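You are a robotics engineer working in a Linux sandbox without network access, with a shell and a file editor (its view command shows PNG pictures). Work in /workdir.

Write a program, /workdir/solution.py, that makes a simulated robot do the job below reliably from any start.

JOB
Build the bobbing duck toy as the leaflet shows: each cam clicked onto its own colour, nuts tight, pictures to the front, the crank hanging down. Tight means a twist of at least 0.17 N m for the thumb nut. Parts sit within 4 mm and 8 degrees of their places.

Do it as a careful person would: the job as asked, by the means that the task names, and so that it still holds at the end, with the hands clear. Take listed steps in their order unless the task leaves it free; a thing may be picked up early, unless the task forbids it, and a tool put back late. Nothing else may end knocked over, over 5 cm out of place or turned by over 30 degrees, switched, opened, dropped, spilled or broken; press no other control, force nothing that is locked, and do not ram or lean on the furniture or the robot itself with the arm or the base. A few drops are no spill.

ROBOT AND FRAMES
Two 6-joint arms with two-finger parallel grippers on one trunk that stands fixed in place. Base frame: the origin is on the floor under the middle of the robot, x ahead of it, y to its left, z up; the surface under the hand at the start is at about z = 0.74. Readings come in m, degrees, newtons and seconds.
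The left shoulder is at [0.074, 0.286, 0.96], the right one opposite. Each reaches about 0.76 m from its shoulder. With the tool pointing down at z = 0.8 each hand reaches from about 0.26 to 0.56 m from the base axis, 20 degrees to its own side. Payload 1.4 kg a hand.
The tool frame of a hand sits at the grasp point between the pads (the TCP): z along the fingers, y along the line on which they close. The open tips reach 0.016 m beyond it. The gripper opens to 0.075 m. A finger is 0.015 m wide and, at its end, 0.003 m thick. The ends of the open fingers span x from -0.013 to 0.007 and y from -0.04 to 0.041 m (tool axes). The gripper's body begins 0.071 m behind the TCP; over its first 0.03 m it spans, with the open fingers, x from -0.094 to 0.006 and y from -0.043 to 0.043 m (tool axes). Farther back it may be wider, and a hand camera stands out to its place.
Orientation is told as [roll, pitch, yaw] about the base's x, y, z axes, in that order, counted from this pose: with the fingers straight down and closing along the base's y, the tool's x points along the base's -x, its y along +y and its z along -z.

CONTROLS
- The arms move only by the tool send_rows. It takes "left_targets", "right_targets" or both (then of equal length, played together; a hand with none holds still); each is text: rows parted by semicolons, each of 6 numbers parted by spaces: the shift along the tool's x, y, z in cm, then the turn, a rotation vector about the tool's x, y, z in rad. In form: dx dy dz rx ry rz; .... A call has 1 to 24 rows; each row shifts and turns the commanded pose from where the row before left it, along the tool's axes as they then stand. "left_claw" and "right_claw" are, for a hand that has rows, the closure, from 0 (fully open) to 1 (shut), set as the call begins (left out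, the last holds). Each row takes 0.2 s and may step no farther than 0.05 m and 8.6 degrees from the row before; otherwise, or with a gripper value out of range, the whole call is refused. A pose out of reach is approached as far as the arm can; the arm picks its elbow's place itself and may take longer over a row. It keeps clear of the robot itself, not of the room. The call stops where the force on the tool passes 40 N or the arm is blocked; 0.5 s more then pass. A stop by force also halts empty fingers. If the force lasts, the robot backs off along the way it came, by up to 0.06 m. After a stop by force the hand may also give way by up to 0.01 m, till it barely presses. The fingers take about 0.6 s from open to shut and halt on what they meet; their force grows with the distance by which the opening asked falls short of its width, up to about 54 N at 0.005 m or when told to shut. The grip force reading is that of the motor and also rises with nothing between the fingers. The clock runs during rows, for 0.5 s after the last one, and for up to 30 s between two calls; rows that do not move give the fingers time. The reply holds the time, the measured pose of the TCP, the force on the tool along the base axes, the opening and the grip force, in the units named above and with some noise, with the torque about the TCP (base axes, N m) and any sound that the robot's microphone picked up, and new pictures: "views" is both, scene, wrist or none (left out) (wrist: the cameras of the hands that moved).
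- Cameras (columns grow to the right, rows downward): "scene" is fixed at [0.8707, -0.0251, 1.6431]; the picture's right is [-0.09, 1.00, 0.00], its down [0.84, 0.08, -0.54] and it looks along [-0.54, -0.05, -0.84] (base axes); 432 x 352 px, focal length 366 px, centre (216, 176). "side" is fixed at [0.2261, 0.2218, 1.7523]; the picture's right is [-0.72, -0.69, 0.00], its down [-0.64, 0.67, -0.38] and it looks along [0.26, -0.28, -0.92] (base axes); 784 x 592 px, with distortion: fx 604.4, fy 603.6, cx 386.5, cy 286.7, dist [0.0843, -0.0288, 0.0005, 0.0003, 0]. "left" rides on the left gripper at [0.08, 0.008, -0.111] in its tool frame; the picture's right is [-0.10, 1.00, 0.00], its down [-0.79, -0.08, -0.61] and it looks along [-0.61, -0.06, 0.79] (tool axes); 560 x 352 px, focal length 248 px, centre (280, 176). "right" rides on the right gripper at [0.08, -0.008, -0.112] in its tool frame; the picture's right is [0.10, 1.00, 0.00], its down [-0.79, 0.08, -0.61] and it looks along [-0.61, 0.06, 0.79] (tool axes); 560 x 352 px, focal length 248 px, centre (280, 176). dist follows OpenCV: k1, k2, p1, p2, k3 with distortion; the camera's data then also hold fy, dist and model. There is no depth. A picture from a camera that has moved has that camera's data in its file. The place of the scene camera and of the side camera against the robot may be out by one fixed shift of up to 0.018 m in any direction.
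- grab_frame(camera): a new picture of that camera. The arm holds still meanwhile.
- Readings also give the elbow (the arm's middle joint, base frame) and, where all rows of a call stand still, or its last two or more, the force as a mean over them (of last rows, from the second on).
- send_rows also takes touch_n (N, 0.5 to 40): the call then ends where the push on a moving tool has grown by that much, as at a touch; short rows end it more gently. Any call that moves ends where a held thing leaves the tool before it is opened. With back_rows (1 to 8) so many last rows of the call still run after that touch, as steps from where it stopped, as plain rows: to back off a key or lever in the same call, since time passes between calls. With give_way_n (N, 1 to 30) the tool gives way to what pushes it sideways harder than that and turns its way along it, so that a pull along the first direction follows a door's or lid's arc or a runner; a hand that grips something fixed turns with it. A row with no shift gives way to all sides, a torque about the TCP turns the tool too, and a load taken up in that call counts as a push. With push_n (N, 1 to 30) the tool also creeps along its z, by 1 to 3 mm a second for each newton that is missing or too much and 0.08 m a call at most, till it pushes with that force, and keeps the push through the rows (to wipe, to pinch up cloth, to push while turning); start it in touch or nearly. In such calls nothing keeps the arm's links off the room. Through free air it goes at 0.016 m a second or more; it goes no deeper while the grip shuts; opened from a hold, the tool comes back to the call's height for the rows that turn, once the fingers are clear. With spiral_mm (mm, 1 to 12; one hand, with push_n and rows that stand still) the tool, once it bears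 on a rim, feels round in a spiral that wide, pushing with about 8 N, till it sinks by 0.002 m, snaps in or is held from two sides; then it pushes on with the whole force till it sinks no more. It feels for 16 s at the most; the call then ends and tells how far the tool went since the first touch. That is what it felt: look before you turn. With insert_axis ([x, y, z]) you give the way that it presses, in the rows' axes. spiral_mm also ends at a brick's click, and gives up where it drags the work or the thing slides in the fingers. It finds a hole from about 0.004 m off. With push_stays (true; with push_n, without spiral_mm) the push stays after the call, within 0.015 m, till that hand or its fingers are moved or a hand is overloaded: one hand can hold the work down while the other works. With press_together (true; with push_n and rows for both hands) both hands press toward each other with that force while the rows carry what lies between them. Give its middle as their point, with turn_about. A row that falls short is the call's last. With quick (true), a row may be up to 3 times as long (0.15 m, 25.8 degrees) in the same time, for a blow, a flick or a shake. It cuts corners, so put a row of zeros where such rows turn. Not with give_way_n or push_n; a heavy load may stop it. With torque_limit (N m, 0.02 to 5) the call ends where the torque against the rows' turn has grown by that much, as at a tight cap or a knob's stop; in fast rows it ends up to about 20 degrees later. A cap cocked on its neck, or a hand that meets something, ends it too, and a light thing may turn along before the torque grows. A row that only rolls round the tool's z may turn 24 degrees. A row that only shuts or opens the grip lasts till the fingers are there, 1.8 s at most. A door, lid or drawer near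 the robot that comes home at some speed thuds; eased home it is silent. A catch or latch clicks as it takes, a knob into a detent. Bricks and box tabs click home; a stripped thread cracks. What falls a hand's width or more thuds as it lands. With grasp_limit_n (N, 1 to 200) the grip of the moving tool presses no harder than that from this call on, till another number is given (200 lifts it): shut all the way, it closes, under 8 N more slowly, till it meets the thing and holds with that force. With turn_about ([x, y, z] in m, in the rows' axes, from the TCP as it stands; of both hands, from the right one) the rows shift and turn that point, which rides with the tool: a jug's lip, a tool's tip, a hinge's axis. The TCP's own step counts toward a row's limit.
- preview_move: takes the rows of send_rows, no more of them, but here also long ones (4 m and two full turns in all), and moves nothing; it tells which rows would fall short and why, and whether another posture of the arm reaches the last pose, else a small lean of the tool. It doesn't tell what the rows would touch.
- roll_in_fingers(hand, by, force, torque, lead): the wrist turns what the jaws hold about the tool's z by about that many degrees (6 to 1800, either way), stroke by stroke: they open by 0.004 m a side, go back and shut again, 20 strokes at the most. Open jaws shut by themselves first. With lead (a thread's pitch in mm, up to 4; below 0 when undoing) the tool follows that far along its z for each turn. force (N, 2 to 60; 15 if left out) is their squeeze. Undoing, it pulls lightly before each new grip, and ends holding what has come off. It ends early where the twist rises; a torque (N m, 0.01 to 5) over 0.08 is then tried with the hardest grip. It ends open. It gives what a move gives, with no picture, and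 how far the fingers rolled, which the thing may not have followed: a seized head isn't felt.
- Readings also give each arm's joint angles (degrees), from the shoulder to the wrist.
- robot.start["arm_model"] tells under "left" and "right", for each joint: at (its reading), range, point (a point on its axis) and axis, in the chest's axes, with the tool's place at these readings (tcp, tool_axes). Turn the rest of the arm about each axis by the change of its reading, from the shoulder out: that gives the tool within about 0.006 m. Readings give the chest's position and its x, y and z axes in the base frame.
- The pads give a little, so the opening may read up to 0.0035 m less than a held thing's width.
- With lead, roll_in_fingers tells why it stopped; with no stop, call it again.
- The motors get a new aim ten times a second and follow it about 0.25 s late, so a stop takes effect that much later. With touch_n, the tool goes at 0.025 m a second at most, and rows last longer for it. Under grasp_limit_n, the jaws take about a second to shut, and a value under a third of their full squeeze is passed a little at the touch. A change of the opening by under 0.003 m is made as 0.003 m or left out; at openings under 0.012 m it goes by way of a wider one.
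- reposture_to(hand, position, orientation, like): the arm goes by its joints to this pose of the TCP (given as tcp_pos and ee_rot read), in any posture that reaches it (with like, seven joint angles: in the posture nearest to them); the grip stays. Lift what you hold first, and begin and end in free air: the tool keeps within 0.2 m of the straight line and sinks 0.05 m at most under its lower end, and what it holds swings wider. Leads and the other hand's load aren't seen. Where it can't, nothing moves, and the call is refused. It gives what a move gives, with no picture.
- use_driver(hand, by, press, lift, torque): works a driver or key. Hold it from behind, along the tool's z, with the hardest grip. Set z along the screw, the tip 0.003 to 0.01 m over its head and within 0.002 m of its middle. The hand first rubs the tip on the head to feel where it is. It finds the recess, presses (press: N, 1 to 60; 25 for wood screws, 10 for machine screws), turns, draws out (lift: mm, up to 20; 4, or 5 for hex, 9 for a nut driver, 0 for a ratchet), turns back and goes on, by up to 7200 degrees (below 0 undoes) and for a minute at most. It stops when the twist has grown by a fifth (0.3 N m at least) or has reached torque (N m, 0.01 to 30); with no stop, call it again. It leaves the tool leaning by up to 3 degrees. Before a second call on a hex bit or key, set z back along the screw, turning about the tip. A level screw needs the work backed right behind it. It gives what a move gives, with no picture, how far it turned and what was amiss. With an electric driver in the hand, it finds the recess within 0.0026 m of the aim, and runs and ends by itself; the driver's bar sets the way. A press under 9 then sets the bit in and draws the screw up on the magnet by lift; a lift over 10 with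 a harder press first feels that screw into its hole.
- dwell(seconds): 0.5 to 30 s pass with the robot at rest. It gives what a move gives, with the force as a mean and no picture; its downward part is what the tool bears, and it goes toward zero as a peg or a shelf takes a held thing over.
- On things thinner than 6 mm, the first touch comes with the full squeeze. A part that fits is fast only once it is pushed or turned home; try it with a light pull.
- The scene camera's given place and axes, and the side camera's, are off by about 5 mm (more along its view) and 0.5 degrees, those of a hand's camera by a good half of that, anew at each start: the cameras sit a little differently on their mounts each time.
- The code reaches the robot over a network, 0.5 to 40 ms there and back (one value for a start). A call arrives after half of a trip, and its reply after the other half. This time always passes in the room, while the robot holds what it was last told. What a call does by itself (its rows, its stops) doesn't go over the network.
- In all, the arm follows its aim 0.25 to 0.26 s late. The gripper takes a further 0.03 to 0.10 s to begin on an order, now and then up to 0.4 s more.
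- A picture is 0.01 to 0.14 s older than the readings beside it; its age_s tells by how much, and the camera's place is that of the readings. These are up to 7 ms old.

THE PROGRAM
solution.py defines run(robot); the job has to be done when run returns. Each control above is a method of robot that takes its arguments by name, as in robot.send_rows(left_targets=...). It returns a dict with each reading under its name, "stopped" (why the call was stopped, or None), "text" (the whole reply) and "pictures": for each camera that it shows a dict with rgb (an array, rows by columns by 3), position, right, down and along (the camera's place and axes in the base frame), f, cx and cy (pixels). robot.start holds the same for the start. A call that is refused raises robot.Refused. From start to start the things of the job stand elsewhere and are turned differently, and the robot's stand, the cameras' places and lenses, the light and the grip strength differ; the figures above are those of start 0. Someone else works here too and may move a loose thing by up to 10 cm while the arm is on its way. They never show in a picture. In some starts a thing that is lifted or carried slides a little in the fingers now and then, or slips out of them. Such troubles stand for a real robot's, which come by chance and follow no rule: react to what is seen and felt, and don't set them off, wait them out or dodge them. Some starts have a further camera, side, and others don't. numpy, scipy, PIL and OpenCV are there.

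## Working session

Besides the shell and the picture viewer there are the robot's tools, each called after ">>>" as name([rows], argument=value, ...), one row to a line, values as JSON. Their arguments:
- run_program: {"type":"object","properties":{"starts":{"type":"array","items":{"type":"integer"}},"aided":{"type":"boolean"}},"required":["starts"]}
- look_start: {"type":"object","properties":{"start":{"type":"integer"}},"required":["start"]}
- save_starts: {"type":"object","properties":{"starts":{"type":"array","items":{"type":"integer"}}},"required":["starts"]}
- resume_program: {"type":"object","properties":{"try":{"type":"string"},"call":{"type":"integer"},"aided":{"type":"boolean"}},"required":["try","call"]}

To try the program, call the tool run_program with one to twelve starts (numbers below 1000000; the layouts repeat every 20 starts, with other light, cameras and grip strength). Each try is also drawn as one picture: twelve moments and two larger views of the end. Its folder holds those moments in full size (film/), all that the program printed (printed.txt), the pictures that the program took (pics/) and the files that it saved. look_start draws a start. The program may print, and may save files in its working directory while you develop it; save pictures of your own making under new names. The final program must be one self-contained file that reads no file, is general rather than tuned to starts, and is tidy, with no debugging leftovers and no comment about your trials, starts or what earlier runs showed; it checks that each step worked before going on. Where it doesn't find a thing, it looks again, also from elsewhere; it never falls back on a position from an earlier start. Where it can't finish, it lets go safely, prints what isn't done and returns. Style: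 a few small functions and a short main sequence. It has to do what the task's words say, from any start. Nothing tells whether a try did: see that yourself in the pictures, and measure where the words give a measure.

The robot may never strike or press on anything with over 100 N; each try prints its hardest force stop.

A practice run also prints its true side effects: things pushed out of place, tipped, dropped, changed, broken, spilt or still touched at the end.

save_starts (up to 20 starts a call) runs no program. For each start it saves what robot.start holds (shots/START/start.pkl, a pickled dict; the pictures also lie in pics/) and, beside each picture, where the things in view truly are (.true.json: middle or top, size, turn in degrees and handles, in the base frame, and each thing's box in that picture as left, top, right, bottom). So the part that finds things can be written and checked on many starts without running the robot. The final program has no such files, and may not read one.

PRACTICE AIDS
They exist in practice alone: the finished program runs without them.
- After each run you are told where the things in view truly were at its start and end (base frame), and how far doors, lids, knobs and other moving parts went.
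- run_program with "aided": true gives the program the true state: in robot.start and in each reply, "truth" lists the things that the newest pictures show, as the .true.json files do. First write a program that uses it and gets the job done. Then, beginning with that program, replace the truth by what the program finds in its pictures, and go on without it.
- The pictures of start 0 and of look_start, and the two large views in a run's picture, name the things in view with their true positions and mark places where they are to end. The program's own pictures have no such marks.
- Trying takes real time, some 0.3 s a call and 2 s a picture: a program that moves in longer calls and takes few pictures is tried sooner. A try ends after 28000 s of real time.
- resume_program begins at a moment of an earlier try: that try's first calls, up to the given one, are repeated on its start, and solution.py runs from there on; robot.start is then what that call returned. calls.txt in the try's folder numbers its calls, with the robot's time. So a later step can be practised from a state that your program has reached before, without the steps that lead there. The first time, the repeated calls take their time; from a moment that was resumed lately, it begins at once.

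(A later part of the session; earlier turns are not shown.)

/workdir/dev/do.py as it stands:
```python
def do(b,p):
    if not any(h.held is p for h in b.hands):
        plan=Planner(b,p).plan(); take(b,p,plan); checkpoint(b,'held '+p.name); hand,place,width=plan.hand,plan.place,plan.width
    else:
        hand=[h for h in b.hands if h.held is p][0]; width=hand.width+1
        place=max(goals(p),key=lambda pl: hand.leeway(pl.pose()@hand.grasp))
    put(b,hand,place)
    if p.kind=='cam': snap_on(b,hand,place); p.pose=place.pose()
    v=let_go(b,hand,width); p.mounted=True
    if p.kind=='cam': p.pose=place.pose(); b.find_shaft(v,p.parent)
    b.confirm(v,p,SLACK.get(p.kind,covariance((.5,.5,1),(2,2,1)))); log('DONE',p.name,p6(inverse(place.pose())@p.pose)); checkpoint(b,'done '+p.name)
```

```bash
cd /workdir && cat src/70_* src/75_* src/90_*; cat dev/hooks.py; cat build.py
```

```text
# ------------------------------------------------------------------ handling

HOVER, HOME = 2.5, 1.8
PECKS = [turn(Z, angle)[:2, 0] * radius for radius, angles in (
    (0, (0, 0, 0)), (0.8, (90, 270, 0, 180)), (0, (0, 0)), (1.5, (45, 225, 135, 315)), (2.2, (90, 270, 0, 180))) for angle in angles]
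SLACK = {"deck": covariance((0.5, 0.5, 0.1), (0.05, 0.2, 0.3)), "nut": covariance((0.5, 0.5, 1.5), (1, 1, 5)),
         "rod": about(pose(28 * Z), covariance((0.3, 0.3, 0.3), (2, 2, 3)))}
ENTRIES = {"shaft": 8, "cam": 6.5}
PUSHES = {"cam": (3, 6), "nut": (4,), "deck": (4, 8), "shaft": (4, 8), "rod": (4, 8), "frog": (1, 4)}


def approach(bench, hand, target, watch, gap):
    """Comes to within a gap of a target, which may shift with each look."""
    way = bench.come_near(hand, target())
    length = np.linalg.norm(way)
    watch(bench.look(hand))
    if np.linalg.norm(hand.miss(shifted(target(), way), PAD)[0][:2]) > 2.5:
        hand.line(shifted(target(), way))
    for left in [length / 2] * int(length > 50) + [min(gap, length)]:
        hand.line(shifted(target(), way * left / max(length, 1)), 8)
        watch(bench.look(hand))


def take(bench, part, plan):
    hand = plan.hand

    def watch(view):
        if not bench.confirm(view, part):
            if not bench.search(view, part):
                part.lose()
            raise Trouble(f"the {part.name} is not where it was")

    hand.set_opening(opening_for(plan.width))
    approach(bench, hand, lambda: part.pose @ plan.approach, watch, 5)
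    hand.line(part.pose @ plan.approach, 3)
    hand.settle(part.pose @ plan.approach, within=1.1, tries=3)
    hand.set_opening(0)
    if not max(plan.width - 4.5, 0.3) < hand.width < plan.width + 2:
        hand.set_opening(opening_for(plan.width))
        raise Trouble(f"the {part.name} was missed")
    hand.hold(part, plan.grasp)
    hand.heard = ""
    part.mounted = False
    hand.line(shifted(hand.tool(), 22 * Z), 5)


def press(hand, place, force, rocking=(0, 0, 0)):
    """Pushes the held part on its way into a place, and tells how far it still has to go."""
    part, tip = hand.held, inverse(hand.grasp)[:3, 3]
    way = -place.body.pose[:3, 2]
    target = shifted(nudged(part.pose, np.r_[0, 0, 0, np.radians(rocking)]), way * np.clip(place.height(part), 0, 8))
    hand.push(target @ hand.grasp, force * way, tip)
    return place.height(part)


def tilted_seat(bench, hand, place):
    """A cam's seat as the cam comes at it: tilted, so that one foot finds the side of the seat first."""
    for tilt in np.array([10, -10, -16, 16, 22, 28, 0]) * (-1 if bench.shaft_angle(place.body) > -8 else 1):
        offset = pose(rotation=turn(Y, tilt)) @ pose(-(0.5 * np.sign(tilt) + 0.087 * tilt) * X)
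        seat = Place(Body("seat", None, place.body.pose @ offset), place.offset, place.depth)
        if hand.leeway(seat.pose(place.depth + HOVER) @ hand.grasp) > 0:
            break
    return seat


def hook_on(hand, seat, place, aside):
    """Lowers a tilted cam until both feet are past the top of its seat, and rights it."""
    hand.line(seat.pose(place.depth - 9.4, aside) @ hand.grasp, 0.8)
    if seat.height(hand.held) > place.depth - 4:
        return False
    hand.line(place.pose(place.depth - 12.4, aside) @ hand.grasp, 1.2)
    return True


def slide_in(hand, place, aside):
    """Lowers the held part from over its place, and pushes it home if it has entered."""
    part = hand.held
    entered = max(place.depth - ENTRIES.get(part.kind, 2.5), HOME)
    if place.height(part) > entered:
        hand.line(place.pose(entered - 3, aside) @ hand.grasp, 3)
    if place.height(part) > entered and press(hand, place, 2) > entered:
        return False
    height, before = place.height(part), np.inf
    while height > HOME and before - height > 4:
        hand.line(place.pose(max(height - 14, -3), aside) @ hand.grasp, 3)
        height, before = place.height(part), height
    for force in PUSHES.get(part.kind, (8, 15, 22)):
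        for rocking in ((0, 0, 0), (0, 1.5, 0), (0, -1.5, 0), (1.5, 0, 0), (-1.5, 0, 0)):
            if press(hand, place, force, rocking) < HOME:
                return True
    return False


def put(bench, hand, place):
    """Brings the held part to a place and into it, feeling round for the way in."""
    onto_shaft = hand.held.kind == "cam" and place.depth > 0

    def watch(view):
        if onto_shaft:
            bench.find_shaft(view, place.body)
        elif isinstance(place.body, Part):
            bench.confirm(view, place.body, SLACK[place.body.kind])

    def entry():
        return tilted_seat(bench, hand, place) if onto_shaft else place

    def over(aside=(0, 0)):
        return entry().pose(place.depth + HOVER + 0.6 * onto_shaft, aside) @ hand.grasp

    approach(bench, hand, over, watch, 1)
    for peck in PECKS:
        aside = peck * ((0.2, 0.6) if onto_shaft else 1)
        hand.settle(over(aside), inverse(hand.grasp)[:3, 3])
        if (not onto_shaft or hook_on(hand, entry(), place, aside)) and slide_in(hand, place, aside):
            return
        hand.line(shifted(hand.tool(), hand.held.pose[:3, 2] * (place.depth + HOVER + 1.5 - place.height(hand.held))), 3)
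        watch(bench.look(hand))
    raise Trouble(f"the {hand.held.name} does not go in")


def let_go(bench, hand):
    """Opens the fingers and draws back."""
    hand.relax()
    hand.held = None
    hand.set_opening(hand.width + 1 + PARTING)
    hand.line(bench.way_out(hand, hand.tool(), bench.relief()), 6)
# ----------------------------------------------------------------- fastening

SNUG, TIGHT = 0.2, 0.34
FREE_RUN = 360 * (THREAD - 1)


def snap_on(bench, hand, place):
    """Turns the crank down by the held cam, and presses the cam until it clicks."""
    cam = hand.held
    bench.turn_shaft(place.body, 0)
    hand.line(place.pose(min(place.height(cam), 0)) @ hand.grasp, 3)
    for force in (14, 19, 24, 29, 34):
        if "snap" not in hand.heard:
            press(hand, place, force)
    if "snap" not in hand.heard:
        hand.line(place.pose(place.depth + 6) @ hand.grasp, 3)
        if place.height(cam) > 3:
            raise Trouble(f"the {cam.name} did not click")
    hand.grasp = inverse(place.pose()) @ hand.tool()


def on_nut(bench, nut, heading):
    """The hand's pose on a nut: it leans so that the wrist stays over the stud."""
    nut.pose = bench.base.pose @ nut.goal @ pose(max(THREAD - nut.turned / 360, 0) * Z)
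    return nut.pose @ pose(11 * Z, turn(Z, heading) @ turn(Y, -15) @ POINTING_DOWN) @ pose(-PAD)


def sweep(bench, hand, nut):
    """The longest clockwise run of headings through which a hand can turn a nut, from one pair of flats to another."""
    runs = itertools.groupby(range(270, -270, -5), lambda heading: hand.leeway(on_nut(bench, nut, heading)) > 1)
    longest = max((list(headings) for reached, headings in runs if reached), key=len, default=[0])
    return longest[:(len(longest) - 1) // 6 * 6 + 1]


def stroke(bench, hand, nut, headings):
    """Turns the gripped nut, in ever shorter steps as it comes down; true once it is tight."""
    stiff = 0
    while headings:
        count = 1 if stiff else 3 if nut.turned > FREE_RUN else 14
        steps, headings = headings[:count], headings[count:]
        nut.turned += 5 * len(steps)
        hand.follow([hand.joints_at(on_nut(bench, nut, heading)) for heading in steps], 7 if count > 3 else 14)
        stiff = (stiff + 1) * (hand.twist > SNUG)
        if stiff > 1 and hand.twist > TIGHT or stiff > 6:
            return True
    return False


def tighten(bench, nut):
    """Runs a nut down its stud, stroke by stroke, until it is tight. Bearing down keeps the base from turning."""
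    hand = max(bench.hands, key=lambda hand: len(sweep(bench, hand, nut)))
    first, *headings = sweep(bench, hand, nut)
    hand.set_opening(opening_for(NUT_WIDTH))
    approach(bench, hand, lambda: on_nut(bench, nut, first), lambda view: None, 5)
    for _ in range(24):
        hand.settle(on_nut(bench, nut, first), within=1.1, tries=3)
        hand.set_opening(0)
        gripped = abs(hand.width - NUT_WIDTH) < 4
        nut.tight = gripped and stroke(bench, hand, nut, headings)
        hand.relax()
        hand.set_opening(opening_for(NUT_WIDTH))
        if nut.tight or not gripped:
            break
        hand.follow([hand.joints_at(on_nut(bench, nut, heading)) for heading in [first, *headings][-4::-3]], quick=True)
        bench.look(hand)
    hand.line(bench.way_out(hand, hand.tool(), bench.relief()), 6)
    if not nut.tight:
        raise Trouble(f"the {nut.name} is not tight")


def hang_crank(bench, shaft):
    """Looks at the crank, and centres its handle between the fingers until it hangs straight down."""
    for _ in range(4):
        planner = Planner(bench, shaft, [((0, -135, -22), X, 30)])
        hanging = bench.base.pose @ shaft.goal
        ratings = planner.rate_taking(hanging)
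        side, i = np.unravel_index(ratings.argmax(), ratings.shape)
        if ratings.max() == 0:
            break
        hand, grasp = bench.hands[side], planner.grasps[i]
        hand.set_opening(opening_for(planner.widths[i]))
        bench.come_near(hand, hanging @ grasp)
        bench.find_shaft(bench.look(hand), shaft)
        if abs(bench.shaft_angle(shaft)) < 3.5:
            return
        hand.line(pose(shaft.pose[:3, 3], bench.base.pose[:3, :3]) @ grasp, 4)
        hand.settle(pose(shaft.pose[:3, 3], bench.base.pose[:3, :3]) @ grasp, within=0.6)
        for opening in (30, 21, 13):
            hand.set_opening(opening)
        bench.turn_shaft(shaft, 0)
        let_go(bench, hand)
    raise Trouble("the crank does not hang straight down")
# ------------------------------------------------------------- main sequence

SURVEY = [(x, side * y, 0) for side in (-1, 1)
          for x, y in ((-140, 270), (-50, 270), (-140, 170), (-140, 340), (-60, 350), (0, 120), (-100, 20), (10, 0), (60, 270))]
SETTLED = covariance((0.7, 0.7, 1), (2, 2, 1))
FAILURES = (Trouble, np.linalg.LinAlgError)


def views(bench, points, headings=(0,)):
    """Views of one point after another, each by the nearer hand that reaches over it."""
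    for point, heading in itertools.product(points, headings):
        across = apply(bench.calibration.kit, point)[1]
        for lean, hand in itertools.product((5, 25), sorted(bench.hands, key=lambda hand: -SIDE[hand.side] * across)):
            tool = pose(point, turn(Z, heading) @ turn(Y, -lean)) @ pose((50, 0, 130), POINTING_DOWN)
            if hand.leeway(tool) > 0 and not hand.held:
                bench.come_near(hand, tool)
                yield bench.look(hand)
                break


def find(bench, parts):
    """Looks for parts where they were last seen, and then all over the mat."""
    hints = [part.last_seen * (1, 1, 0) for part in parts if part.last_seen is not None]
    for view in itertools.chain(views(bench, hints, (0, 60, -60)), views(bench, SURVEY)):
        for part in sorted(parts, key=lambda part: part.kind == "nut"):
            if part.pose is None:
                bench.search(view, part)
        if all(part.pose is not None for part in parts):
            return True
    return False


def is_home(bench, part):
    """Whether a part sits in its place; its pose is then told by the symmetry that is turned least."""
    parent = part.parent.pose if part.kind == "cam" else bench.base.pose @ part.parent.goal
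    middle = pose(cloud_of(part.shape).mean(0))
    home = parent @ part.homes()[0] @ pose(THREAD * Z * (part.kind == "nut"))
    part.pose = min((part.pose @ symmetry for symmetry in part.symmetries), key=lambda place: np.linalg.norm(difference(home, place)[3:]))
    miss = difference(home @ middle, part.pose @ middle) if part.kind != "shaft" else difference(home, part.pose) * (1, 1, 1, 1, 0, 1)
    return np.linalg.norm(miss[:3]) < 3.5 and np.degrees(np.linalg.norm(miss[3:6 - (part.kind == "nut")])) < 7


def inspect(bench, hand, part, place):
    """Looks at a part that was let go, if need be from other sides."""
    spread = level(part, 2 * RESTING) if place.body is bench.mat else SLACK.get(part.kind, SETTLED)
    part.mounted = place.body is not bench.mat
    for view in itertools.chain([bench.look(hand)], views(bench, [part.pose[:3, 3]], (0, 60, -60))):
        if part.kind == "cam" and part.mounted:
            bench.find_shaft(view, part.parent)
        if bench.confirm(view, part, spread, level(part, DISTURBED)):
            part.mounted = part.mounted and is_home(bench, part)
            return
    part.lose()


def carry(bench, part):
    """Moves a part into its place, or to a spot from which it can be taken there."""
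    if part.pose is None and not find(bench, [part]):
        raise Trouble(f"the {part.name} was not found")
    plan = Planner(bench, part).plan()
    hand, place = plan.hand, plan.place
    if not hand.held:
        take(bench, part, plan)
    put(bench, hand, place)
    if part.kind == "cam" and place.depth:
        snap_on(bench, hand, place)
    let_go(bench, hand)
    inspect(bench, hand, part, place)


def persevere(robot, step, done, tries):
    """Repeats a step, each time from what is known by then, until it is done."""
    for _ in range(tries):
        try:
            step()
        except (*FAILURES, robot.Refused) as trouble:
            print(f"Trying again: {trouble}.")
        else:
            if done():
                return True
    return False


def get_bearings(bench):
    left, right = bench.hands
    for hand, other in ((left, right), (right, left)):
        bench.park(other)
        bench.find_kit(hand)
    find(bench, [part for part in bench.parts if part.pose is None])


def clear_hands(bench):
    for hand in bench.hands:
        if hand.held:
            set_down(bench, hand)
        bench.park(hand)


def set_down(bench, hand):
    """Lowers what a hand holds onto a free spot of the mat, however it hangs, and lets it go."""
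    part, relief = hand.held, bench.relief(hand.held)
    points = apply(hand.tool(), hand.cloud())
    shifts = [np.r_[spot, 1] - np.r_[part.pose[:2, 3], points[:, 2].min()] for spot in SPOTS]
    shift = max(shifts, key=lambda shift: (hand.leeway(shifted(hand.tool(), shift)) > 0, relief.clearance(points + shift + 14 * Z)))
    target = shifted(hand.tool(), shift)
    bench.come_near(hand, target)
    hand.line(target, 4, touch_n=8)
    let_go(bench, hand)
    part.lose()


def run(robot):
    bench = Bench(robot)
    shaft = next(part for part in bench.parts if part.kind == "shaft")
    going = persevere(robot, lambda: get_bearings(bench), lambda: True, 3)
    for part in bench.parts:
        going = going and persevere(robot, lambda: carry(bench, part), lambda: part.mounted, 10)
        if part.kind == "nut":
            going = going and persevere(robot, lambda: tighten(bench, part), lambda: part.tight, 3)
    hanging = going and persevere(robot, lambda: hang_crank(bench, shaft), lambda: True, 2)
    persevere(robot, lambda: clear_hands(bench), lambda: True, 3)
    undone = [part.name for part in bench.parts if not part.mounted or part.kind == "nut" and not part.tight] + ["the hanging crank"] * (not hanging)
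    print("Not done: " + ", ".join(undone) if undone else "The toy is built.")
# ---- development harness (not part of the final program)
import sys, os, time, pickle, traceback
np.set_printoptions(precision=2, suppress=True, linewidth=200)
_LOG = None; _N = [0]; _T0 = time.time(); _BENCH = [None]; _CALLS = [0]; _NOW = [0.0]
def log(*a):
    print('[%d %.0f]' % (_CALLS[0], _NOW[0]), *a, file=_LOG, flush=True)
def p6(m): return '(%.1f %.1f %.1f | %.1f %.1f %.1f)' % (*m[:3, 3], *np.degrees(rotvec(m)))
def d6(a, b):
    r = b[:3, :3] @ a[:3, :3].T
    return '(%.1f %.1f %.1f | %.1f %.1f %.1f)' % (*(b[:3, 3] - a[:3, 3]), *np.degrees(rotvec(r)))
def _save(view):
    d = view.record; d.update(after={b.name: b.pose for b in view.bodies if b.pose is not None and not b.name.startswith(('finger', 'palm'))}, camera_after=view.photo.pose)
    os.makedirs('look', exist_ok=True); pickle.dump(d, open('look/%03d.pkl' % d['n'], 'wb'))
_orient = Bench.orient
def _logged_orient(self, hand, photo, lost=False):
    before = hand.tool(); base = self.base.pose; t = time.process_time(); _N[0] += 1; n = _N[0]
    record = dict(n=n, f=photo.focal, call=_CALLS[0], kit=self.calibration.kit, rgb=photo.rgb.astype(np.uint8), camera=photo.pose, side=hand.side, width=hand.width, mount=hand.mount, joints=hand.joints,
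                  poses={b.name: b.pose for b in self.bodies()}, held=hand.held and hand.held.name, grasp=hand.first_grasp, spread=self.calibration.tool_spread(hand.side, hand.joints), mounted=[p.name for p in self.mounted()], subjects=[])
    try: view = _orient(self, hand, photo, lost)
    except Trouble:
        os.makedirs('look', exist_ok=True); pickle.dump(dict(record, after=record['poses'], camera_after=photo.pose), open('look/%03d.pkl' % n, 'wb')); log('LOOK', n, 'BAD'); raise
    view.record = record; _save(view); moved = np.abs(difference(base, self.base.pose) * (1, 1, 1, 57, 57, 57)).max() > 0.5
    log('LOOK', n, hand.side[0], d6(before, hand.tool()), ' '.join('%.2f/%d' % (view.found[b].sum() / max(1, len(view.found[b])), len(view.found[b])) for b in (self.mat, self.racks, self.base)), 'base' + d6(base, self.base.pose) if moved else '', '%.1fs' % (time.process_time() - t) if time.process_time() - t > 1 else '')
    return view
Bench.orient = _logged_orient
_vfit = View.fit
def _logged_vfit(self, guesses, watched, least, tries=1):
    b = watched[0]; before = b.pose; ok = _vfit(self, guesses, watched, least, tries)
    if hasattr(self, 'record'):
        if not _QUIET[0]: log('   fit', b.name, 'ok' if ok else 'NO', '%.2f/%d' % (self.share(b), len(self.found[b])), d6(before, b.pose), 's%.0f' % guesses[0].surprise())
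        self.record['subjects'].append((b.name,)); _save(self)
    return ok
View.fit = _logged_vfit
_QUIET = [False]; _search = Bench.search
def _logged_search(self, view, part):
    _QUIET[0] = True; t = time.process_time(); ok = _search(self, view, part); _QUIET[0] = False; _save(view)
    log('   search', part.name, p6(part.pose) if ok else 'none', '%.1fs' % (time.process_time() - t)); return ok
Bench.search = _logged_search
_REC = []
_send = Hand.send
def _logged_send(self, aims, **options):
    before = self.joints; ok = _send(self, aims, **options); r = self.reply; s = self.side
    _REC.append(dict(call=_CALLS[0], side=s, aims=np.array(aims), before=before, joints=self.joints, force=r[s + '_ft_force'], mean=r.get(s + '_mean force'), torque=r[s + '_wrist_torque'], width=self.width, grip=r[s + '_finger_force'], ok=ok, held=self.held and self.held.name, tool=self.tool(), options=options))
    return ok
Hand.send = _logged_send
def snap(name, hand, bench=None):
    hand.send([hand.aim], views='wrist'); p = hand.reply['pictures'][hand.side]
    pickle.dump(dict(picture=p, camera=hand.tool() @ hand.mount, tool=hand.tool(), width=hand.width, grasp=hand.grasp), open(name + '.pkl', 'wb')); cv2.imwrite(name + '.png', p['rgb'][..., ::-1])
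class _Robot:
    def __init__(self, robot): self._r = robot; self.start = robot.start
    def __getattr__(self, name):
        f = getattr(self._r, name)
        if not callable(f) or isinstance(f, type): return f
        def call(*a, **k):
            r = f(*a, **k); _CALLS[0] += 1; _NOW[0] = r.get('time', _NOW[0])
            if 'out of reach' in r.get('text', ''): log('SHORT', [l for l in r['text'].split('\n') if 'out of reach' in l])
            if r.get('stopped'): log('STOPPED', name, r['stopped'])
            extra = [l for l in r.get('text', '').split('\n') if any(w in l.lower() for w in ('sound', 'heard', 'click', 'thud', 'crack'))]
            if extra: log('SOUND', extra)
            return r
        return call
def checkpoint(bench, tag):
    robots = [h.robot for h in bench.hands]; replies = [h.reply for h in bench.hands]
    for h in bench.hands: h.robot = None; h.reply = {k: v for k, v in h.reply.items() if k != 'pictures'}
    state = dict(cal=bench.calibration.__dict__, hands=[{k: (v.name if isinstance(v, Body) else v) for k, v in h.__dict__.items() if k != 'calibration'} for h in bench.hands],
                 bodies={b.name: {k: v for k, v in b.__dict__.items() if k not in ('shape', 'parent', 'goal', 'grips', 'depth', 'symmetries', 'rack')} for b in [bench.base] + bench.parts}, calls=_CALLS[0], n=_N[0])
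    os.makedirs('ck', exist_ok=True); pickle.dump(state, open('ck/%d.pkl' % _CALLS[0], 'wb'))
    for h, r, y in zip(bench.hands, robots, replies): h.robot = r; h.reply = y
    log('CHECKPOINT', tag, 'call', _CALLS[0])
def restore(robot, path):
    state = pickle.load(open(path, 'rb')); init = Hand.__init__
    Hand.__init__ = lambda self, robot, side, calibration: setattr(self, 'calibration', calibration)
    bench = Bench(robot); Hand.__init__ = init
    bench.calibration.__dict__.update(state['cal']); named = {b.name: b for b in [bench.base] + bench.parts}
    for name, d in state['bodies'].items():
        d = dict(d); d.pop('goal', None); named[name].__dict__.update(d)
    for h, d in zip(bench.hands, state['hands']):
        h.heard = ''; h.__dict__.update(d); h.robot = robot; h.held = named.get(h.held)
    _CALLS[0] = state['calls']; _N[0] = state['n']
    return bench
def part(bench, name): return next(p for p in bench.parts if p.name == name)
_main = globals().get('run')
def run(robot):
    global _LOG
    _LOG = open('log.txt', 'w')
    try: (globals().get('experiment') or _main)(_Robot(robot))
    except Exception:
        log(traceback.format_exc()); print(traceback.format_exc()[-160:])
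    pickle.dump(_REC, open('sends.pkl', 'wb'))
    log('END real %.0f cpu %.0f' % (time.time() - _T0, time.process_time()))
def _where(hand, place):
    P = inverse(place.pose()) @ hand.held.pose; return p6(P)
def _wrap(name, before=None, after=None):
    f = globals()[name]
    def g(*a, **k):
        if before: log(name, before(*a, **k))
        r = f(*a, **k)
        if after: log(name, '->', after(r, *a, **k))
        return r
    globals()[name] = g
_wrap('take', lambda b, p, pl: '%s %s w%.0f lean %.0f leeway %.0f' % (p.name, pl.hand.side, pl.width, np.degrees(np.arccos(-(p.pose @ pl.approach)[2, 2].clip(-1, 1))), pl.hand.leeway(p.pose @ pl.approach)),
      lambda r, b, p, pl: 'width %.1f/%.1f grasp off %s' % (pl.hand.held_width, pl.hand.width, p6(inverse(pl.grasp) @ pl.hand.grasp)))
_wrap('slide_in', lambda h, pl, aside: '%s from %s' % (np.round(aside, 1), _where(h, pl)), lambda r, h, pl, aside: '%s %s' % (r, _where(h, pl)))
_press = press
def press(hand, place, force, *a):
    before = _where(hand, place); r = _press(hand, place, force, *a); log('   press', force, a, before, '->', _where(hand, place), hand.reply[hand.side + '_ft_force']); return r
_find_turn = Bench.find_turn
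def _logged_find_turn(self, view, shaft):
    a = _find_turn(self, view, shaft); log('   turn %.1f' % a); return a
Bench.find_turn = _logged_find_turn
_wrap('hook_on', lambda h, seat, pl, aside: '%s tilt %.0f from %s' % (np.round(aside, 1), np.degrees(rotvec(inverse(pl.body.pose) @ seat.body.pose)[1]), _where(h, seat)), lambda r, h, seat, pl, aside: '%s %s' % (r, _where(h, pl if r else seat)))
_carry = carry
def carry(bench, p):
    _BENCH[0] = bench
    checkpoint(bench, 'carry ' + p.name)
    try: _carry(bench, p)
    except Trouble as t: log('TROUBLE', t); raise
    except Exception: log('ERROR', traceback.format_exc()); raise
    log('DONE' if p.mounted else 'NOT HOME', p.name, 'lost' if p.pose is None else p6(inverse(bench.base.pose @ p.goal) @ p.pose))
_stroke = stroke
def stroke(b, h, nut, headings):
    n = len(_REC); r = _stroke(b, h, nut, headings)
    log('stroke', h.side[0], r, 'turned', nut.turned, 'w %.1f' % h.width, ' '.join('%.2f' % x['torque'][2] for x in _REC[n:])); return r
_tighten = tighten
def tighten(bench, p):
    checkpoint(bench, 'tighten ' + p.name)
    try: _tighten(bench, p)
    except Trouble as t: log('TROUBLE', t); raise
    except Exception: log('ERROR', traceback.format_exc()); raise
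_wrap('hang_crank', lambda b, s: '', lambda r, b, s: 'angle %.1f base %s' % (b.shaft_angle(s), p6(b.base.pose)))
_wrap('put', lambda b, h, pl: '%s -> %s %s' % (h.held.name, pl.body.name, p6(pl.offset)))
def print(*a, **k):
    import builtins
    if 'file' in k: return builtins.print(*a, **k)
    log('PRINT', *a)
    if not str(a[0]).startswith('Trying'): builtins.print(*a)
"""build.py [dev [experiment.py]] -> solution.py"""
import glob,sys
text='\n\n'.join(open(f).read().strip('\n')+'\n' for f in sorted(glob.glob('/workdir/src/*.py')))
if len(sys.argv)>1:
    text+='\n\n'+open('/workdir/dev/hooks.py').read()
    if len(sys.argv)>2 and 'do(' in open(sys.argv[2]).read(): text+='\n\n'+open('/workdir/dev/do.py').read()
    if len(sys.argv)>2: text+='\n\n'+open(sys.argv[2]).read()
compile(text,'solution.py','exec')
open('/workdir/solution.py','w').write(text)
print(len(text.split('\n')),'lines')
```

```bash
cd /workdir && cat dev/sm.py dev/lg.sh dev/sn.py dev/lk.py dev/lib.py dev/ed.py; ls runs | tail -20; du -sh runs; df -h . | tail -1
```

```text
"""sm.py RUN [starts]: compact summary"""
import sys,glob,re
for d in sorted(glob.glob('/workdir/runs/%03d_start*'%int(sys.argv[1])),key=lambda d:int(d.split('start')[1])):
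    if len(sys.argv)>2 and d.split('start')[1] not in sys.argv[2:]: continue
    out=[];pecks=0;last=None;n=0
    for l in open(d+'/log.txt'):
        m=re.match(r'\[(\d+) (\d+)\] (.*)',l)
        if not m: continue
        c,t,x=m.groups()
        if x.startswith('hook_on [') or x.startswith('slide_in [') and 'cam' not in cur.split()[-1:]: pecks+=1
        if x.startswith('CHECKPOINT'): cur=x.split(' call')[0]
        s=None
        if x.startswith('DONE'): s=''.join(w[:4] if i else w[0] for i,w in enumerate(x[5:].split(' (')[0].replace("cam's ",'').split()))+'%d'%pecks; pecks=0
        elif x.startswith('NOT HOME'): s='\n  [%s] %s p%d'%(c,x,pecks); pecks=0
        elif x.startswith(('TROUBLE','ERROR')): s='\n  [%s] %s p%d'%(c,x.replace('TROUBLE ','!'),pecks); pecks=0
        elif x.startswith('END'): s='\n  t=%s %s'%(t,x)
        elif x.startswith('SOUND') and 'snap' not in x: s='<%s>'%x[15:-2]
        elif x.startswith('STOPPED'): s='<stop@%s>'%c
        if s and s.split('] ')[-1]==last and s.startswith('\n'): out.append('+')
        elif s: out.append(s); last=s.split('] ')[-1]
    print('==',d.split('/')[-1],*out)
#!/bin/bash
# lg.sh RUN START FROM TO [exclude-regex]
awk -F'[][ ]' -v a=$3 -v b=$4 '$2>=a && $2<=b' /workdir/runs/$(printf %03d $1)_start$2/log.txt | grep -v "${5:-CHECKPOINT\|PRINT}" | sed 's/-0\.0\b/0/g; s/\b0\.0\b/0/g; s/  */ /g' | cut -c1-${W:-150}
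"""sn.py RUN:START from to : the sends"""
from lk import *
R=pickle.load(open(rdir(sys.argv[1])+'/sends.pkl','rb'))
for x in R:
    if int(sys.argv[2])<=x['call']<=int(sys.argv[3]):
        t=x['tool']; print(x['call'],x['side'][0],len(x['aims']),'pad',apply(t,PAD).round(1),'q',np.degrees(x['joints']).round(0).astype(int),'lag',np.degrees(x['aims'][-1]-x['joints']).round(1),'F',x['force'],'w%.1f'%x['width'],'' if x['ok'] else 'STOP')
"""lk.py RUN N [x0 y0 x1 y1 scale] : zoom of a look with the fitted model's edge points"""
from lib import *; from view import *; import glob
G=load(); globals().update(G)
np.set_printoptions(precision=2,suppress=True,linewidth=200)
def rdir(run):
    r,_,s=str(run).partition(':'); return sorted(glob.glob('/workdir/runs/%03d_start%s'%(int(r),s or '*')))[0]
def rd(run,n): return pickle.load(open(rdir(run)+'/look/%03d.pkl'%n,'rb'))
def world(d,key='after'):
    base=Body('base',base_shape()); B={p.name:p for p in kit_parts(base)}
    B['mat']=Body('mat',Shape().box(np.mean(MAT_X),0,np.ptp(MAT_X),np.ptp(MAT_Y),-3,0,'mat')); B['racks']=Body('racks',racks_shape()); B['base']=base
    for k,b in B.items(): b.pose=d[key].get(k)
    B={k:b for k,b in B.items() if b.pose is not None}
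    ph=Photo(dict(rgb=d['rgb'],f=d.get('f',248.),cx=280,cy=176),d['camera_after' if key=='after' else 'camera']); tool=ph.pose@inverse(d['mount'])
    B['palm']=Body('palm',PALM,tool)
    for s,sh in FINGERS.items(): B['finger %d'%s]=Body('finger %d'%s,sh,tool@pose(s*d['width']/2*Y))
    return ph,B
def show(ph,B,box,s,names=None,gamma=1,dots=True):
    im=zoom(ph.rgb,*box,s,0,gamma)
    if dots:
        D=Drawing(ph,list(B.values()))
        for k,b in B.items():
            if names and k not in names or k in('mat','palm'): continue
            e=Edges(D,b,3,2.5)
            if len(e.points):
                for p,ok in zip(e.pixels,e.found()): cv2.circle(im,tuple(int(v) for v in np.round(((p+.5-box[:2])*s-.5)*8)),8,(255,0,255) if ok else (0,0,255),-1,cv2.LINE_AA,3)
    return im
def box_of(ph,body,pad=12):
    p=ph.project(apply(body.pose,body.shape.corners)); lo=np.maximum(p.min(0)-pad,0); hi=np.minimum(p.max(0)+pad,(560,352)); return tuple(int(v) for v in (*lo,*hi))
if __name__=='__main__':
    ims=[]
    for a in sys.argv[2].split(','):
        d=rd(sys.argv[1],int(a)); ph,B=world(d)
        if len(sys.argv)>5: box=tuple(map(int,sys.argv[3:7])); s=float(sys.argv[7])
        else: box=box_of(ph,B[sys.argv[3] if len(sys.argv)>3 else d['subjects'][0][0]],16); s=min(500/(box[2]-box[0]),500/(box[3]-box[1]))
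        ims+=[show(ph,B,box,s)] if ',' in sys.argv[2] else [show(ph,B,box,s,dots=False),show(ph,B,box,s)]
    cv2.imwrite('/workdir/tmp/a.png',grid(ims,min(len(ims),3)))
import glob,sys,pickle,time
sys.path.insert(0,'/workdir/dev')
def load(upto='99'):
    g={}
    for f in sorted(glob.glob('/workdir/src/*.py')):
        if f.split('/')[-1][:2]<=upto: exec(compile(open(f).read(),f,'exec'),g)
    return g
def bench_at(G,run,call):
    """the bench of a checkpoint, with no robot"""
    r,_,s=str(run).partition(':'); d=sorted(glob.glob('/workdir/runs/%03d_start%s'%(int(r),s or '*')))[0]
    state=pickle.load(open('%s/ck/%d.pkl'%(d,call),'rb')); Hand=G['Hand']; init=Hand.__init__
    Hand.__init__=lambda self,robot,side,calibration: setattr(self,'calibration',calibration)
    b=G['Bench'](None); Hand.__init__=init
    b.calibration.__dict__.update(state['cal']); named={x.name:x for x in [b.base]+b.parts}
    for name,v in state['bodies'].items():
        if name in named: named[name].__dict__.update(v)
    for h,v in zip(b.hands,state['hands']): h.__dict__.update(v); h.held=named.get(h.held)
    return b,named
def sub(p,a,b,n=1):
    p='/workdir/'+p; s=open(p).read(); assert s.count(a)>=1,(p,a); assert n!=1 or s.count(a)==1,(p,a,s.count(a)); open(p,'w').write(s.replace(a,b))
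def cut(p,a,b,new):
    p='/workdir/'+p; s=open(p).read(); i=s.index(a); j=s.index(b,i) if b else len(s); open(p,'w').write(s[:i]+new+s[j:])
025_start0
026_start0
027_start0
028_start0
029_start0
030_start0
031_start0
032_start0
033_start0
034_start0
035_start0
035_start1
035_start10
035_start7
036_start1
036_start10
036_start13
036_start16
036_start7
036_start9
1.8G	runs
/dev/vda        252G  3.2G   78G   4% /
```

```bash
cd /workdir && python3 dev/sm.py 36 9 | cut -c1-260
```

```text
== 036_start9 rchee4 lchee1 cshaf1 bcam1 gcam4 
  [340] !the red cam does not go in p17 + + 
  [667] NOT HOME red cam (-83.6 -238.7 -45.2 | 3.7 -1.7 -6.6) p0 
  [770] !the red cam has slid in the fingers p8 
  [770] !no way was found to carry the red cam p0 + + + + <stop@772> 
  t=1188 END real 1737 cpu 221
```

```bash
cd /workdir && W=170 dev/lg.sh 36 9 195 300
```

```text
[197 320] LOOK 36 r (0.2 0.3 0.1 | 0 0 0.1) 0.82/787 0.89/84 0.11/18 
[197 320] fit red cam ok 0.83/67 (0 0.3 0 | 0 0 0.3) s0
[202 326] take -> width 34.6/34.6 grasp off (0 0 0.5 | 0 -0.3 0)
[202 326] put red cam -> crank shaft (0 45.0 0 | 0 0 0)
[204 332] LOOK 37 r (-0.8 0.6 0.4 | 0.2 0.1 0.1) 0.90/435 0.97/121 0.98/202 base(-0.3 0.6 0 | 0 0 -0.1) 
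[204 332] fit red cam ok 0.89/66 (0 -0.1 -0.1 | -0.5 0.1 -0.1) s1
[204 332] fit crank shaft ok 0.83/105 (0.1 0.1 0 | 0 -3.0 0) s1
[204 332] turn 10.1
[204 332] fit crank shaft ok 0.80/111 (0 0 0 | 0 -0.1 -0.1) s1
[207 337] LOOK 38 r (-0.1 0.3 -0.4 | 0 0 0.1) 0.96/427 0.97/104 0.97/212 
[207 337] fit red cam ok 0.88/64 (0 -0.1 0 | -0.4 0.1 0) s1
[207 337] fit crank shaft ok 0.83/102 (-0.2 -0.3 0 | 0 -1.3 0) s1
[207 337] turn 8.8
[207 337] fit crank shaft ok 0.83/102 (0 0 0 | 0 -0.4 0) s0
[211 342] hook_on [0. 0.] tilt -10 from (0.3 0.3 15.5 | -0.1 -0.1 0.3)
[212 345] hook_on -> False (-0.9 0.4 10.8 | 0.2 0 0.2)
[214 348] LOOK 39 r (0.5 -0.8 -0.6 | -0.1 0 -0.1) 0.95/425 0.98/103 0.97/212 
[214 348] fit red cam ok 0.90/64 (0 -0.1 0 | -0.4 0.3 0) s1
[214 348] fit crank shaft ok 0.75/126 (0.1 0.2 0 | 0 1.8 0) s1
[214 348] turn -15.2
[214 348] fit crank shaft ok 0.75/116 (0 0.1 0 | 0 0.1 0) s0
[216 350] hook_on [0. 0.] tilt 10 from (-0.1 -0.7 16.8 | -0.2 -0.1 -0.2)
[217 354] hook_on -> False (-0.3 -2.1 13.8 | -0.2 -0.1 -0.2)
[219 356] LOOK 40 r (0.8 -0.6 0.3 | 0 0 -0.1) 0.98/423 0.94/99 1.00/199 
[219 356] fit red cam ok 0.93/64 (0 -0.2 0 | -0.5 0.5 0) s1
[219 356] fit crank shaft ok 0.86/106 (0.1 0 0 | 0 -1.1 0) s0
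[219 356] turn -15.8
[219 356] fit crank shaft ok 0.86/111 (0 0 0 | 0 0 0) s0
[221 359] hook_on [0. 0.] tilt 10 from (-0.1 -0.8 17.3 | -0.1 0 -0.2)
[222 363] hook_on -> False (-0.3 -1.6 15.0 | -0.1 0 -0.2)
[224 365] LOOK 41 r (-0.2 0 0.1 | 0 0 0) 0.96/420 0.95/98 0.99/191 
[224 365] fit red cam ok 0.87/66 (0.1 -0.2 0 | -0.5 0.2 0) s1
[224 365] fit crank shaft ok 0.72/115 (0 0.1 0 | 0 0 0) s0
[224 365] turn -9.2
[224 365] fit crank shaft ok 0.70/98 (-0.1 0 0 | 0 -0.1 0) s0
[226 368] hook_on [0. 0.5] tilt 10 from (0.1 0.8 17.1 | 0.1 0.1 -0.1)
[228 375] hook_on -> True (-2.1 2.4 15.7 | 1.1 1.5 -1.8)
[228 375] slide_in [0. 0.5] from (-2.1 2.4 15.7 | 1.1 1.5 -1.8)
[230 378] press 2 () (-1.5 2.3 15.4 | 1.0 1.2 -1.7) -> (-1.8 3.0 15.4 | 1.2 1.3 -1.8) [2.8, 1.0, 4.5]
[230 378] slide_in -> False (-1.8 3.0 15.4 | 1.2 1.3 -1.8)
[232 379] LOOK 42 r (-0.4 0.2 0 | 0 0.1 0.1) 0.96/426 0.94/109 1.00/213 base(-4.2 2.3 0 | 0 0 1.8) 
[232 379] fit red cam ok 0.87/66 (0.1 -0.2 0 | -0.5 -0.2 0) s1
[232 379] fit crank shaft ok 0.73/92 (-1.1 0.9 -0.2 | -0.1 3.0 0) s3
[232 379] turn 0
[232 379] fit crank shaft ok 0.76/114 (-0.1 0 0 | 0 0 0) s0
[237 384] hook_on [-0. -0.5] tilt -10 from (-0.2 -1.3 16.2 | -0.3 0 -0.1)
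[238 388] hook_on -> False (-0.3 -1.7 15.3 | -0.3 0 0)
[240 390] LOOK 43 r (-0.2 0.2 0.4 | 0 0 0) 0.96/411 0.96/122 0.99/192 
[240 390] fit red cam ok 0.83/66 (0.1 -0.1 0 | -0.4 0 0) s1
[240 390] fit crank shaft ok 0.86/110 (0 0 0 | 0 -1.3 0) s0
[240 390] turn 0.7
[240 390] fit crank shaft ok 0.85/122 (0 0 0 | 0 -0.3 0.1) s0
[246 396] hook_on [0.2 0. ] tilt -10 from (-1.1 -1.3 17.6 | -0.3 0.3 0)
[247 400] hook_on -> False (-2.1 -2.9 14.4 | -0.5 0.2 -0.1)
[249 402] LOOK 44 r (0 0 0.1 | 0 0 0) 0.97/408 0.96/118 1.00/192 
[249 402] fit red cam ok 0.90/66 (0 -0.2 0 | -0.4 0.2 -0.1) s1
[249 402] fit crank shaft ok 0.77/122 (0.1 0.1 0 | 0 -0.2 0) s0
[249 402] turn 0.9
[249 402] fit crank shaft ok 0.78/118 (0 0 0 | 0 -0.1 0) s0
[255 408] hook_on [-0.2 0. ] tilt -10 from (-2.2 -2.2 16.1 | -0.4 0.4 0.1)
[256 412] hook_on -> False (0 -0.4 14.1 | 0 -0.2 0)
[258 414] LOOK 45 r (0.2 -0.5 -0.2 | -0.1 0 0) 0.98/404 0.97/113 1.00/201 base(1.2 1.9 0 | 0 0 -0.2) 
[258 414] fit red cam ok 0.91/61 (0 -0.2 0 | -0.5 0.4 -0.1) s1
[258 414] fit crank shaft ok 0.72/93 (-0.1 0.1 0 | 0 -1.0 0) s0
[258 414] turn 0.1
[258 414] fit crank shaft ok 0.72/102 (0 0 0 | 0 -0.4 0) s0
[264 420] hook_on [0. 0.] tilt -10 from (-0.3 -1.9 15.3 | -0.4 0.2 -0.1)
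[265 424] hook_on -> False (-0.3 -2.2 14.5 | -0.4 0.1 -0.1)
[267 425] LOOK 46 r (-0.2 -0.1 0 | 0 0 0) 0.97/407 0.97/111 0.98/200 base(0.2 0.6 0 | 0 0 0) 
[267 425] fit red cam ok 0.87/63 (0 -0.2 0 | -0.5 0 -0.1) s1
[267 425] fit crank shaft ok 0.80/117 (0 -0.2 0 | 0 -0.2 0.1) s0
[267 425] turn 0.5
[267 425] fit crank shaft ok 0.80/119 (0 0 0 | 0 -0.1 0.1) s1
[269 428] hook_on [0. 0.] tilt -10 from (0.2 0.6 17.6 | 0.2 -0.1 -0.1)
[270 432] hook_on -> False (0.6 -0.1 16.6 | 0 -0.2 -0.1)
[272 434] LOOK 47 r (0 0.2 0.1 | 0 0 0) 0.98/409 0.96/113 1.00/201 base(0.4 1.2 0 | 0 0 -0.1) 
[272 434] fit red cam ok 0.90/65 (0 -0.2 0 | -0.5 0.2 0) s1
[272 434] fit crank shaft ok 0.87/111 (0.1 0.1 0 | 0 0.5 0) s0
[272 434] turn 0.1
[272 434] fit crank shaft ok 0.84/110 (0 0 0 | 0 -0.3 0) s0
[274 437] hook_on [0.2 0.6] tilt -10 from (0.5 0.3 18.0 | -0.1 0 0.1)
[275 441] hook_on -> False (2.9 2.5 16.7 | 0.4 -0.7 -0.1)
[277 442] LOOK 48 r (0.5 -0.3 0.2 | 0 0 -0.1) 0.97/412 0.96/108 0.99/192 base(1.2 2.2 0 | 0 0 -0.2) 
[277 442] fit red cam ok 0.90/65 (0.1 -0.1 0.1 | -0.4 0 0) s1
[277 442] fit crank shaft ok 0.75/99 (-0.1 0.1 0 | 0 -0.7 0) s0
[277 442] turn 0.1
[277 442] fit crank shaft ok 0.73/118 (0 -0.1 0 | 0 0.1 0) s0
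[283 448] hook_on [-0.2 -0.6] tilt -10 from (0.9 0.5 18.3 | 0.3 -0.2 0)
[284 453] hook_on -> False (0.8 0.2 17.3 | 0.3 -0.2 -0.1)
[286 454] LOOK 49 r (0.4 -0.5 0.1 | 0 0 -0.1) 0.96/428 0.95/109 1.00/202 base(0.1 0.5 0 | 0 0 -0.1) 
[286 454] fit red cam ok 0.90/65 (0.1 -0.2 0 | -0.5 0.1 0) s1
[286 454] fit crank shaft ok 0.82/115 (0 -0.1 0 | 0 -0.3 0) s0
[286 454] turn 0
[286 454] fit crank shaft ok 0.83/114 (0 0 0 | 0 0 0) s0
[292 460] hook_on [-0.2 0.6] tilt -10 from (1.6 -0.6 17.8 | -0.2 -0.2 -0.1)
[293 464] hook_on -> False (2.6 1.5 16.7 | 0.2 -0.5 -0.3)
[295 466] LOOK 50 r (0 -0.2 -0.3 | 0 0 0) 0.97/416 0.95/110 1.00/203 base(0.9 1.9 0 | 0 0 0) 
[295 466] fit red cam ok 0.91/65 (0 -0.2 0.1 | -0.5 0 -0.1) s1
[295 466] fit crank shaft ok 0.78/98 (0 0 0 | 0 -1.2 0) s0
[295 466] turn 0
[295 466] fit crank shaft ok 0.79/102 (0 0 0 | 0 -0.3 0) s0
```

```bash
cd /workdir && W=200 dev/lg.sh 36 9 185 197; cd dev; python3 sn.py 36:9 211 222;  python3 lk.py 36:9 47 130 60 430 300 1.8
```

```text
[186 302] press 14 () (-0.2 -0.4 0.6 | 0.1 -0.1 0) -> (-0.1 -0.1 -0.2 | 0.2 -0.1 0) [1.6, 3.3, 13.8]
[187 303] SOUND ['heard: snap']
[187 303] press 19 () (-0.1 -0.1 -0.2 | 0.2 -0.1 0) -> (-0.2 -0.2 -1.1 | 0.3 -0.1 0) [-0.7, 0.9, 17.4]
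[191 308] LOOK 34 r (0.2 0.6 -0.6 | 0 -0.1 0.1) 0.91/402 0.61/71 0.98/264 base(0.8 0.1 0 | 0 0 -0.2) 
[191 308] fit crank shaft ok 0.77/140 (-0.4 0.1 0 | 0 0.3 -0.1) s1
[191 308] turn 2.8
[191 308] fit crank shaft ok 0.81/142 (0 0 0 | 0 -0.1 -0.1) s1
[191 308] fit green cam ok 0.91/52 (-0.2 0.2 -0.3 | 0.9 -0.5 0.4) s1
[191 308] DONE green cam (0.8 -1.3 0 | 0.7 2.0 0.3)
[191 308] take red cam right w36 lean 10 leeway 19
[194 317] LOOK 35 r (-1.1 -1.8 -0.2 | -0.3 0.2 -0.1) 0.90/833 1.00/83 0.79/38 base(0.1 -0.5 0 | 0 0 0.1) 
[194 317] fit red cam ok 0.82/63 (-0.9 0.3 0 | 0 0 0) s1
[197 320] LOOK 36 r (0.2 0.3 0.1 | 0 0 0.1) 0.82/787 0.89/84 0.11/18 
[197 320] fit red cam ok 0.83/67 (0 0.3 0 | 0 0 0.3) s0
211 r 1 pad [ 2.1 44.4 75.9] q [49 43 77 50  7 41] lag [-0.  -0.1 -0.8  0.6  0.4  0.1] F [-1.7, -1.0, -1.2] w34.6 
212 r 16 pad [ 1.1 44.4 71.2] q [49 43 78 49  7 41] lag [-0.1  1.3  0.2 -0.8 -0.  -0.1] F [0.4, 1.8, 2.9] w34.6 
213 r 4 pad [ 0.9 44.3 77.2] q [49 43 78 50  7 41] lag [-0.  -0.6 -1.1  0.9  0.1  0. ] F [-0.8, 0.4, -2.3] w34.6 
214 r 1 pad [ 1.2 44.6 77.8] q [49 43 78 50  7 41] lag [-0.  -0.6 -1.   0.8  0.1  0. ] F [-0.5, -0.1, -1.4] w34.6 
215 r 1 pad [-0.6 43.9 79.1] q [50 40 82 46  4 40] lag [ 0.4 -0.7  0.4 -0.5  0.1 -0.3] F [5.5, 5.2, -0.6] w34.6 
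216 r 1 pad [-2.4 43.7 76.9] q [50 40 83 45  4 40] lag [ 0.3 -0.  -0.  -0.1  0.6 -0. ] F [2.4, 1.0, 0.6] w34.6 
217 r 17 pad [-2.3 42.2 73.9] q [50 40 83 45  4 40] lag [ 0.   1.8  0.2 -1.5  0.5  0.2] F [-0.1, -0.9, 4.4] w34.6 
218 r 3 pad [-3.1 41.4 77.3] q [50 40 83 46  4 40] lag [ 0.  -0.7 -0.7  0.2  0.3  0.1] F [1.4, 2.7, -1.7] w34.6 
219 r 1 pad [-3.1 41.3 77.1] q [50 40 83 46  4 40] lag [ 0.  -0.8 -0.7  0.2  0.3  0.1] F [0.4, 0.4, -1.5] w34.6 
220 r 1 pad [-2.4 43.5 77.9] q [51 39 84 44  3 40] lag [ 0.3 -0.5 -0.1 -0.1  0.2  0.3] F [3.4, 3.0, -0.1] w34.6 
221 r 1 pad [-2.7 43.6 77.3] q [51 39 84 44  3 39] lag [ 0.   0.8 -0.4 -0.2  0.7  0.2] F [-0.7, -1.1, 0.7] w34.6 
222 r 18 pad [-2.8 42.8 75.1] q [51 39 84 44  3 40] lag [-0.   2.   0.4 -1.9  0.5  0.3] F [-1.2, -0.2, 4.9] w34.6 
```

View /workdir/tmp/a.png

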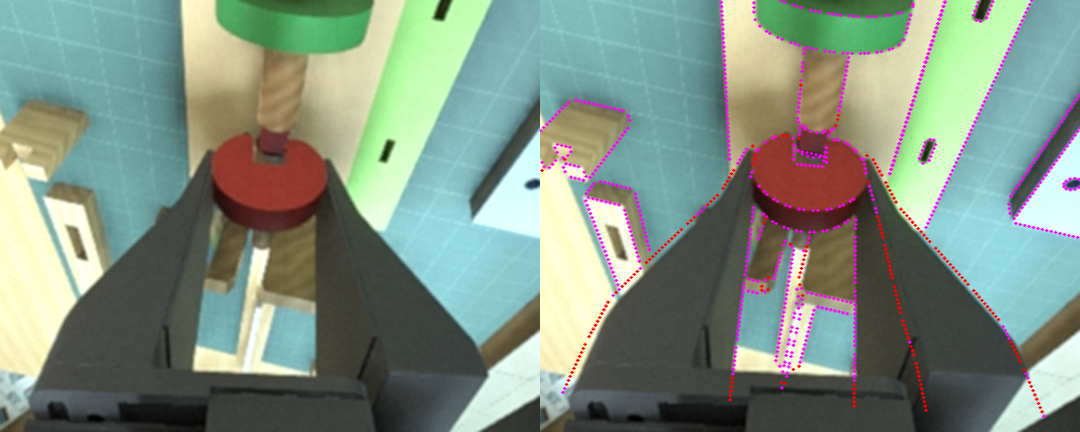

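```bash
cd /workdir && python3 dev/sm.py 36 1 7 10 13 16 | cut -c1-220
```

```text
== 036_start1 rchee1 lchee2 cshaf1 bcam2 gcam15 rcam1 pdeck1 lnut1 rnut1 <stop@560> 
  [565] !the right nut is not tight p0 twave1 
  [744] NOT HOME navy wave (-1.4 2.3 -3.9 | 1.2 -0.2 -0.1) p1 
  [781] NOT HOME navy wave (-1.0 -3.8 3.6 | -3.6 -1.4 0.8) p1 
  [793] !the navy wave has slid in the fingers p0 
  [895] NOT HOME navy wave (-0.8 -0.6 6.1 | -1.6 0.3 -0.4) p5 
  [922] NOT HOME navy wave (-0.6 1.9 4.0 | 1.9 -0.6 -0.0) p1 
  [950] NOT HOME navy wave (-0.9 1.2 3.8 | 1.7 -0.0 -0.5) p1 
  [977] NOT HOME navy wave (-0.9 1.3 4.1 | 1.8 -0.2 -0.2) p1 
  [1012] NOT HOME navy wave (-1.1 0.2 3.8 | 1.0 -1.7 0.1) p1 
  [1048] NOT HOME navy wave (-0.9 -3.1 4.3 | 0.1 0.4 -1.0) p1 
  [1084] NOT HOME navy wave (-1.4 1.3 4.1 | 1.5 -2.3 -0.6) p1 
  t=1659 END real 2088 cpu 122
== 036_start7 rchee1 lchee1 cshaf1 bcam2 gcam2 rcam1 pdeck1 
  [214] !the left nut is not where it was p0 lnut1 rnut1 
  [695] NOT HOME teal wave (-0.9 0.7 6.6 | -0.6 1.8 0.0) p8 
  [934] NOT HOME teal wave (-2.0 2.5 4.4 | 0.6 -0.4 1.0) p10 
  [984] NOT HOME teal wave (-0.6 1.1 4.5 | -0.6 -0.1 1.7) p2 
  [1024] NOT HOME teal wave (-1.5 0.7 4.3 | -2.0 2.6 0.7) p2 
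  [1057] NOT HOME teal wave (-0.4 2.2 4.2 | -2.2 -0.4 1.8) p1 
  [1107] NOT HOME teal wave (-0.2 1.0 4.4 | -2.6 -1.1 1.5) p2 
  [1156] NOT HOME teal wave (-0.7 0.7 4.1 | -1.4 -0.1 1.1) p2 
  [1190] NOT HOME teal wave (-0.5 1.9 4.2 | -2.0 -0.2 1.4) p1 
  [1244] NOT HOME teal wave (-1.3 2.2 -5.8 | 0.9 1.2 0.5) p2 
  [1266] NOT HOME teal wave (-1.1 1.4 -5.9 | 0.2 0.5 0.5) p1 
  t=1857 END real 2549 cpu 113
== 036_start10 rchee1 lchee3 cshaf1 bcam1 gcam1 
  [168] !the red cam is not where it was p0 rcam4 pdeck1 lnut1 
  [475] !the right nut is not where it was p0 rnut1 twave1 nwave1 rrod7 grod1 brod1 
  [851] NOT HOME red cam's duck (0.4 0.5 -0.5 | -0.0 1.3 8.2) p3 
  [904] NOT HOME red cam's duck (-0.3 2.3 -0.2 | 1.7 1.6 6.8) p4 
  [909] !the red cam's duck is not where it was p0 
  [955] !the red cam's duck was not found p0 + + + + + + 
  t=2261 END real 2274 cpu 231
== 036_start13 rchee1 lchee1 cshaf1 bcam1 gcam2 rcam5 pdeck1 lnut1 rnut1 twave1 nwave1 rrod1 grod8 brod2 rduck3 
  [795] !the green cam's duck is not where it was p0 
  [823] NOT HOME green cam's duck (-84.6 -176.9 -126.6 | -80.8 60.4 80.6) p1 
  [831] !the green cam's duck was missed p0 
  [846] !the green cam's duck is not seen between the fingers p0 + 
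  [850] !the green cam's duck has slid in the fingers p0 <stop@855> 
  [856] !the green cam's duck slipped out of the fingers p0 
  [865] !the green cam's duck is not where it was p0 + + 
  t=1528 END real 1784 cpu 200
== 036_start16 rchee1 lchee2 cshaf1 bcam1 gcam1 rcam3 
  [216] !the pond deck was missed p0 pdeck1 lnut1 rnut1 twave1 nwave1 rrod1 grod1 brod1 
  [708] !the red cam's duck is not where it was p0 
  [753] !the red cam's duck was not found p0 
  [772] !the red cam's duck has slid in the fingers p0 + + + 
  [778] !no way was found to carry the red cam's duck p0 + + + 
  t=1448 END real 1761 cpu 200
```

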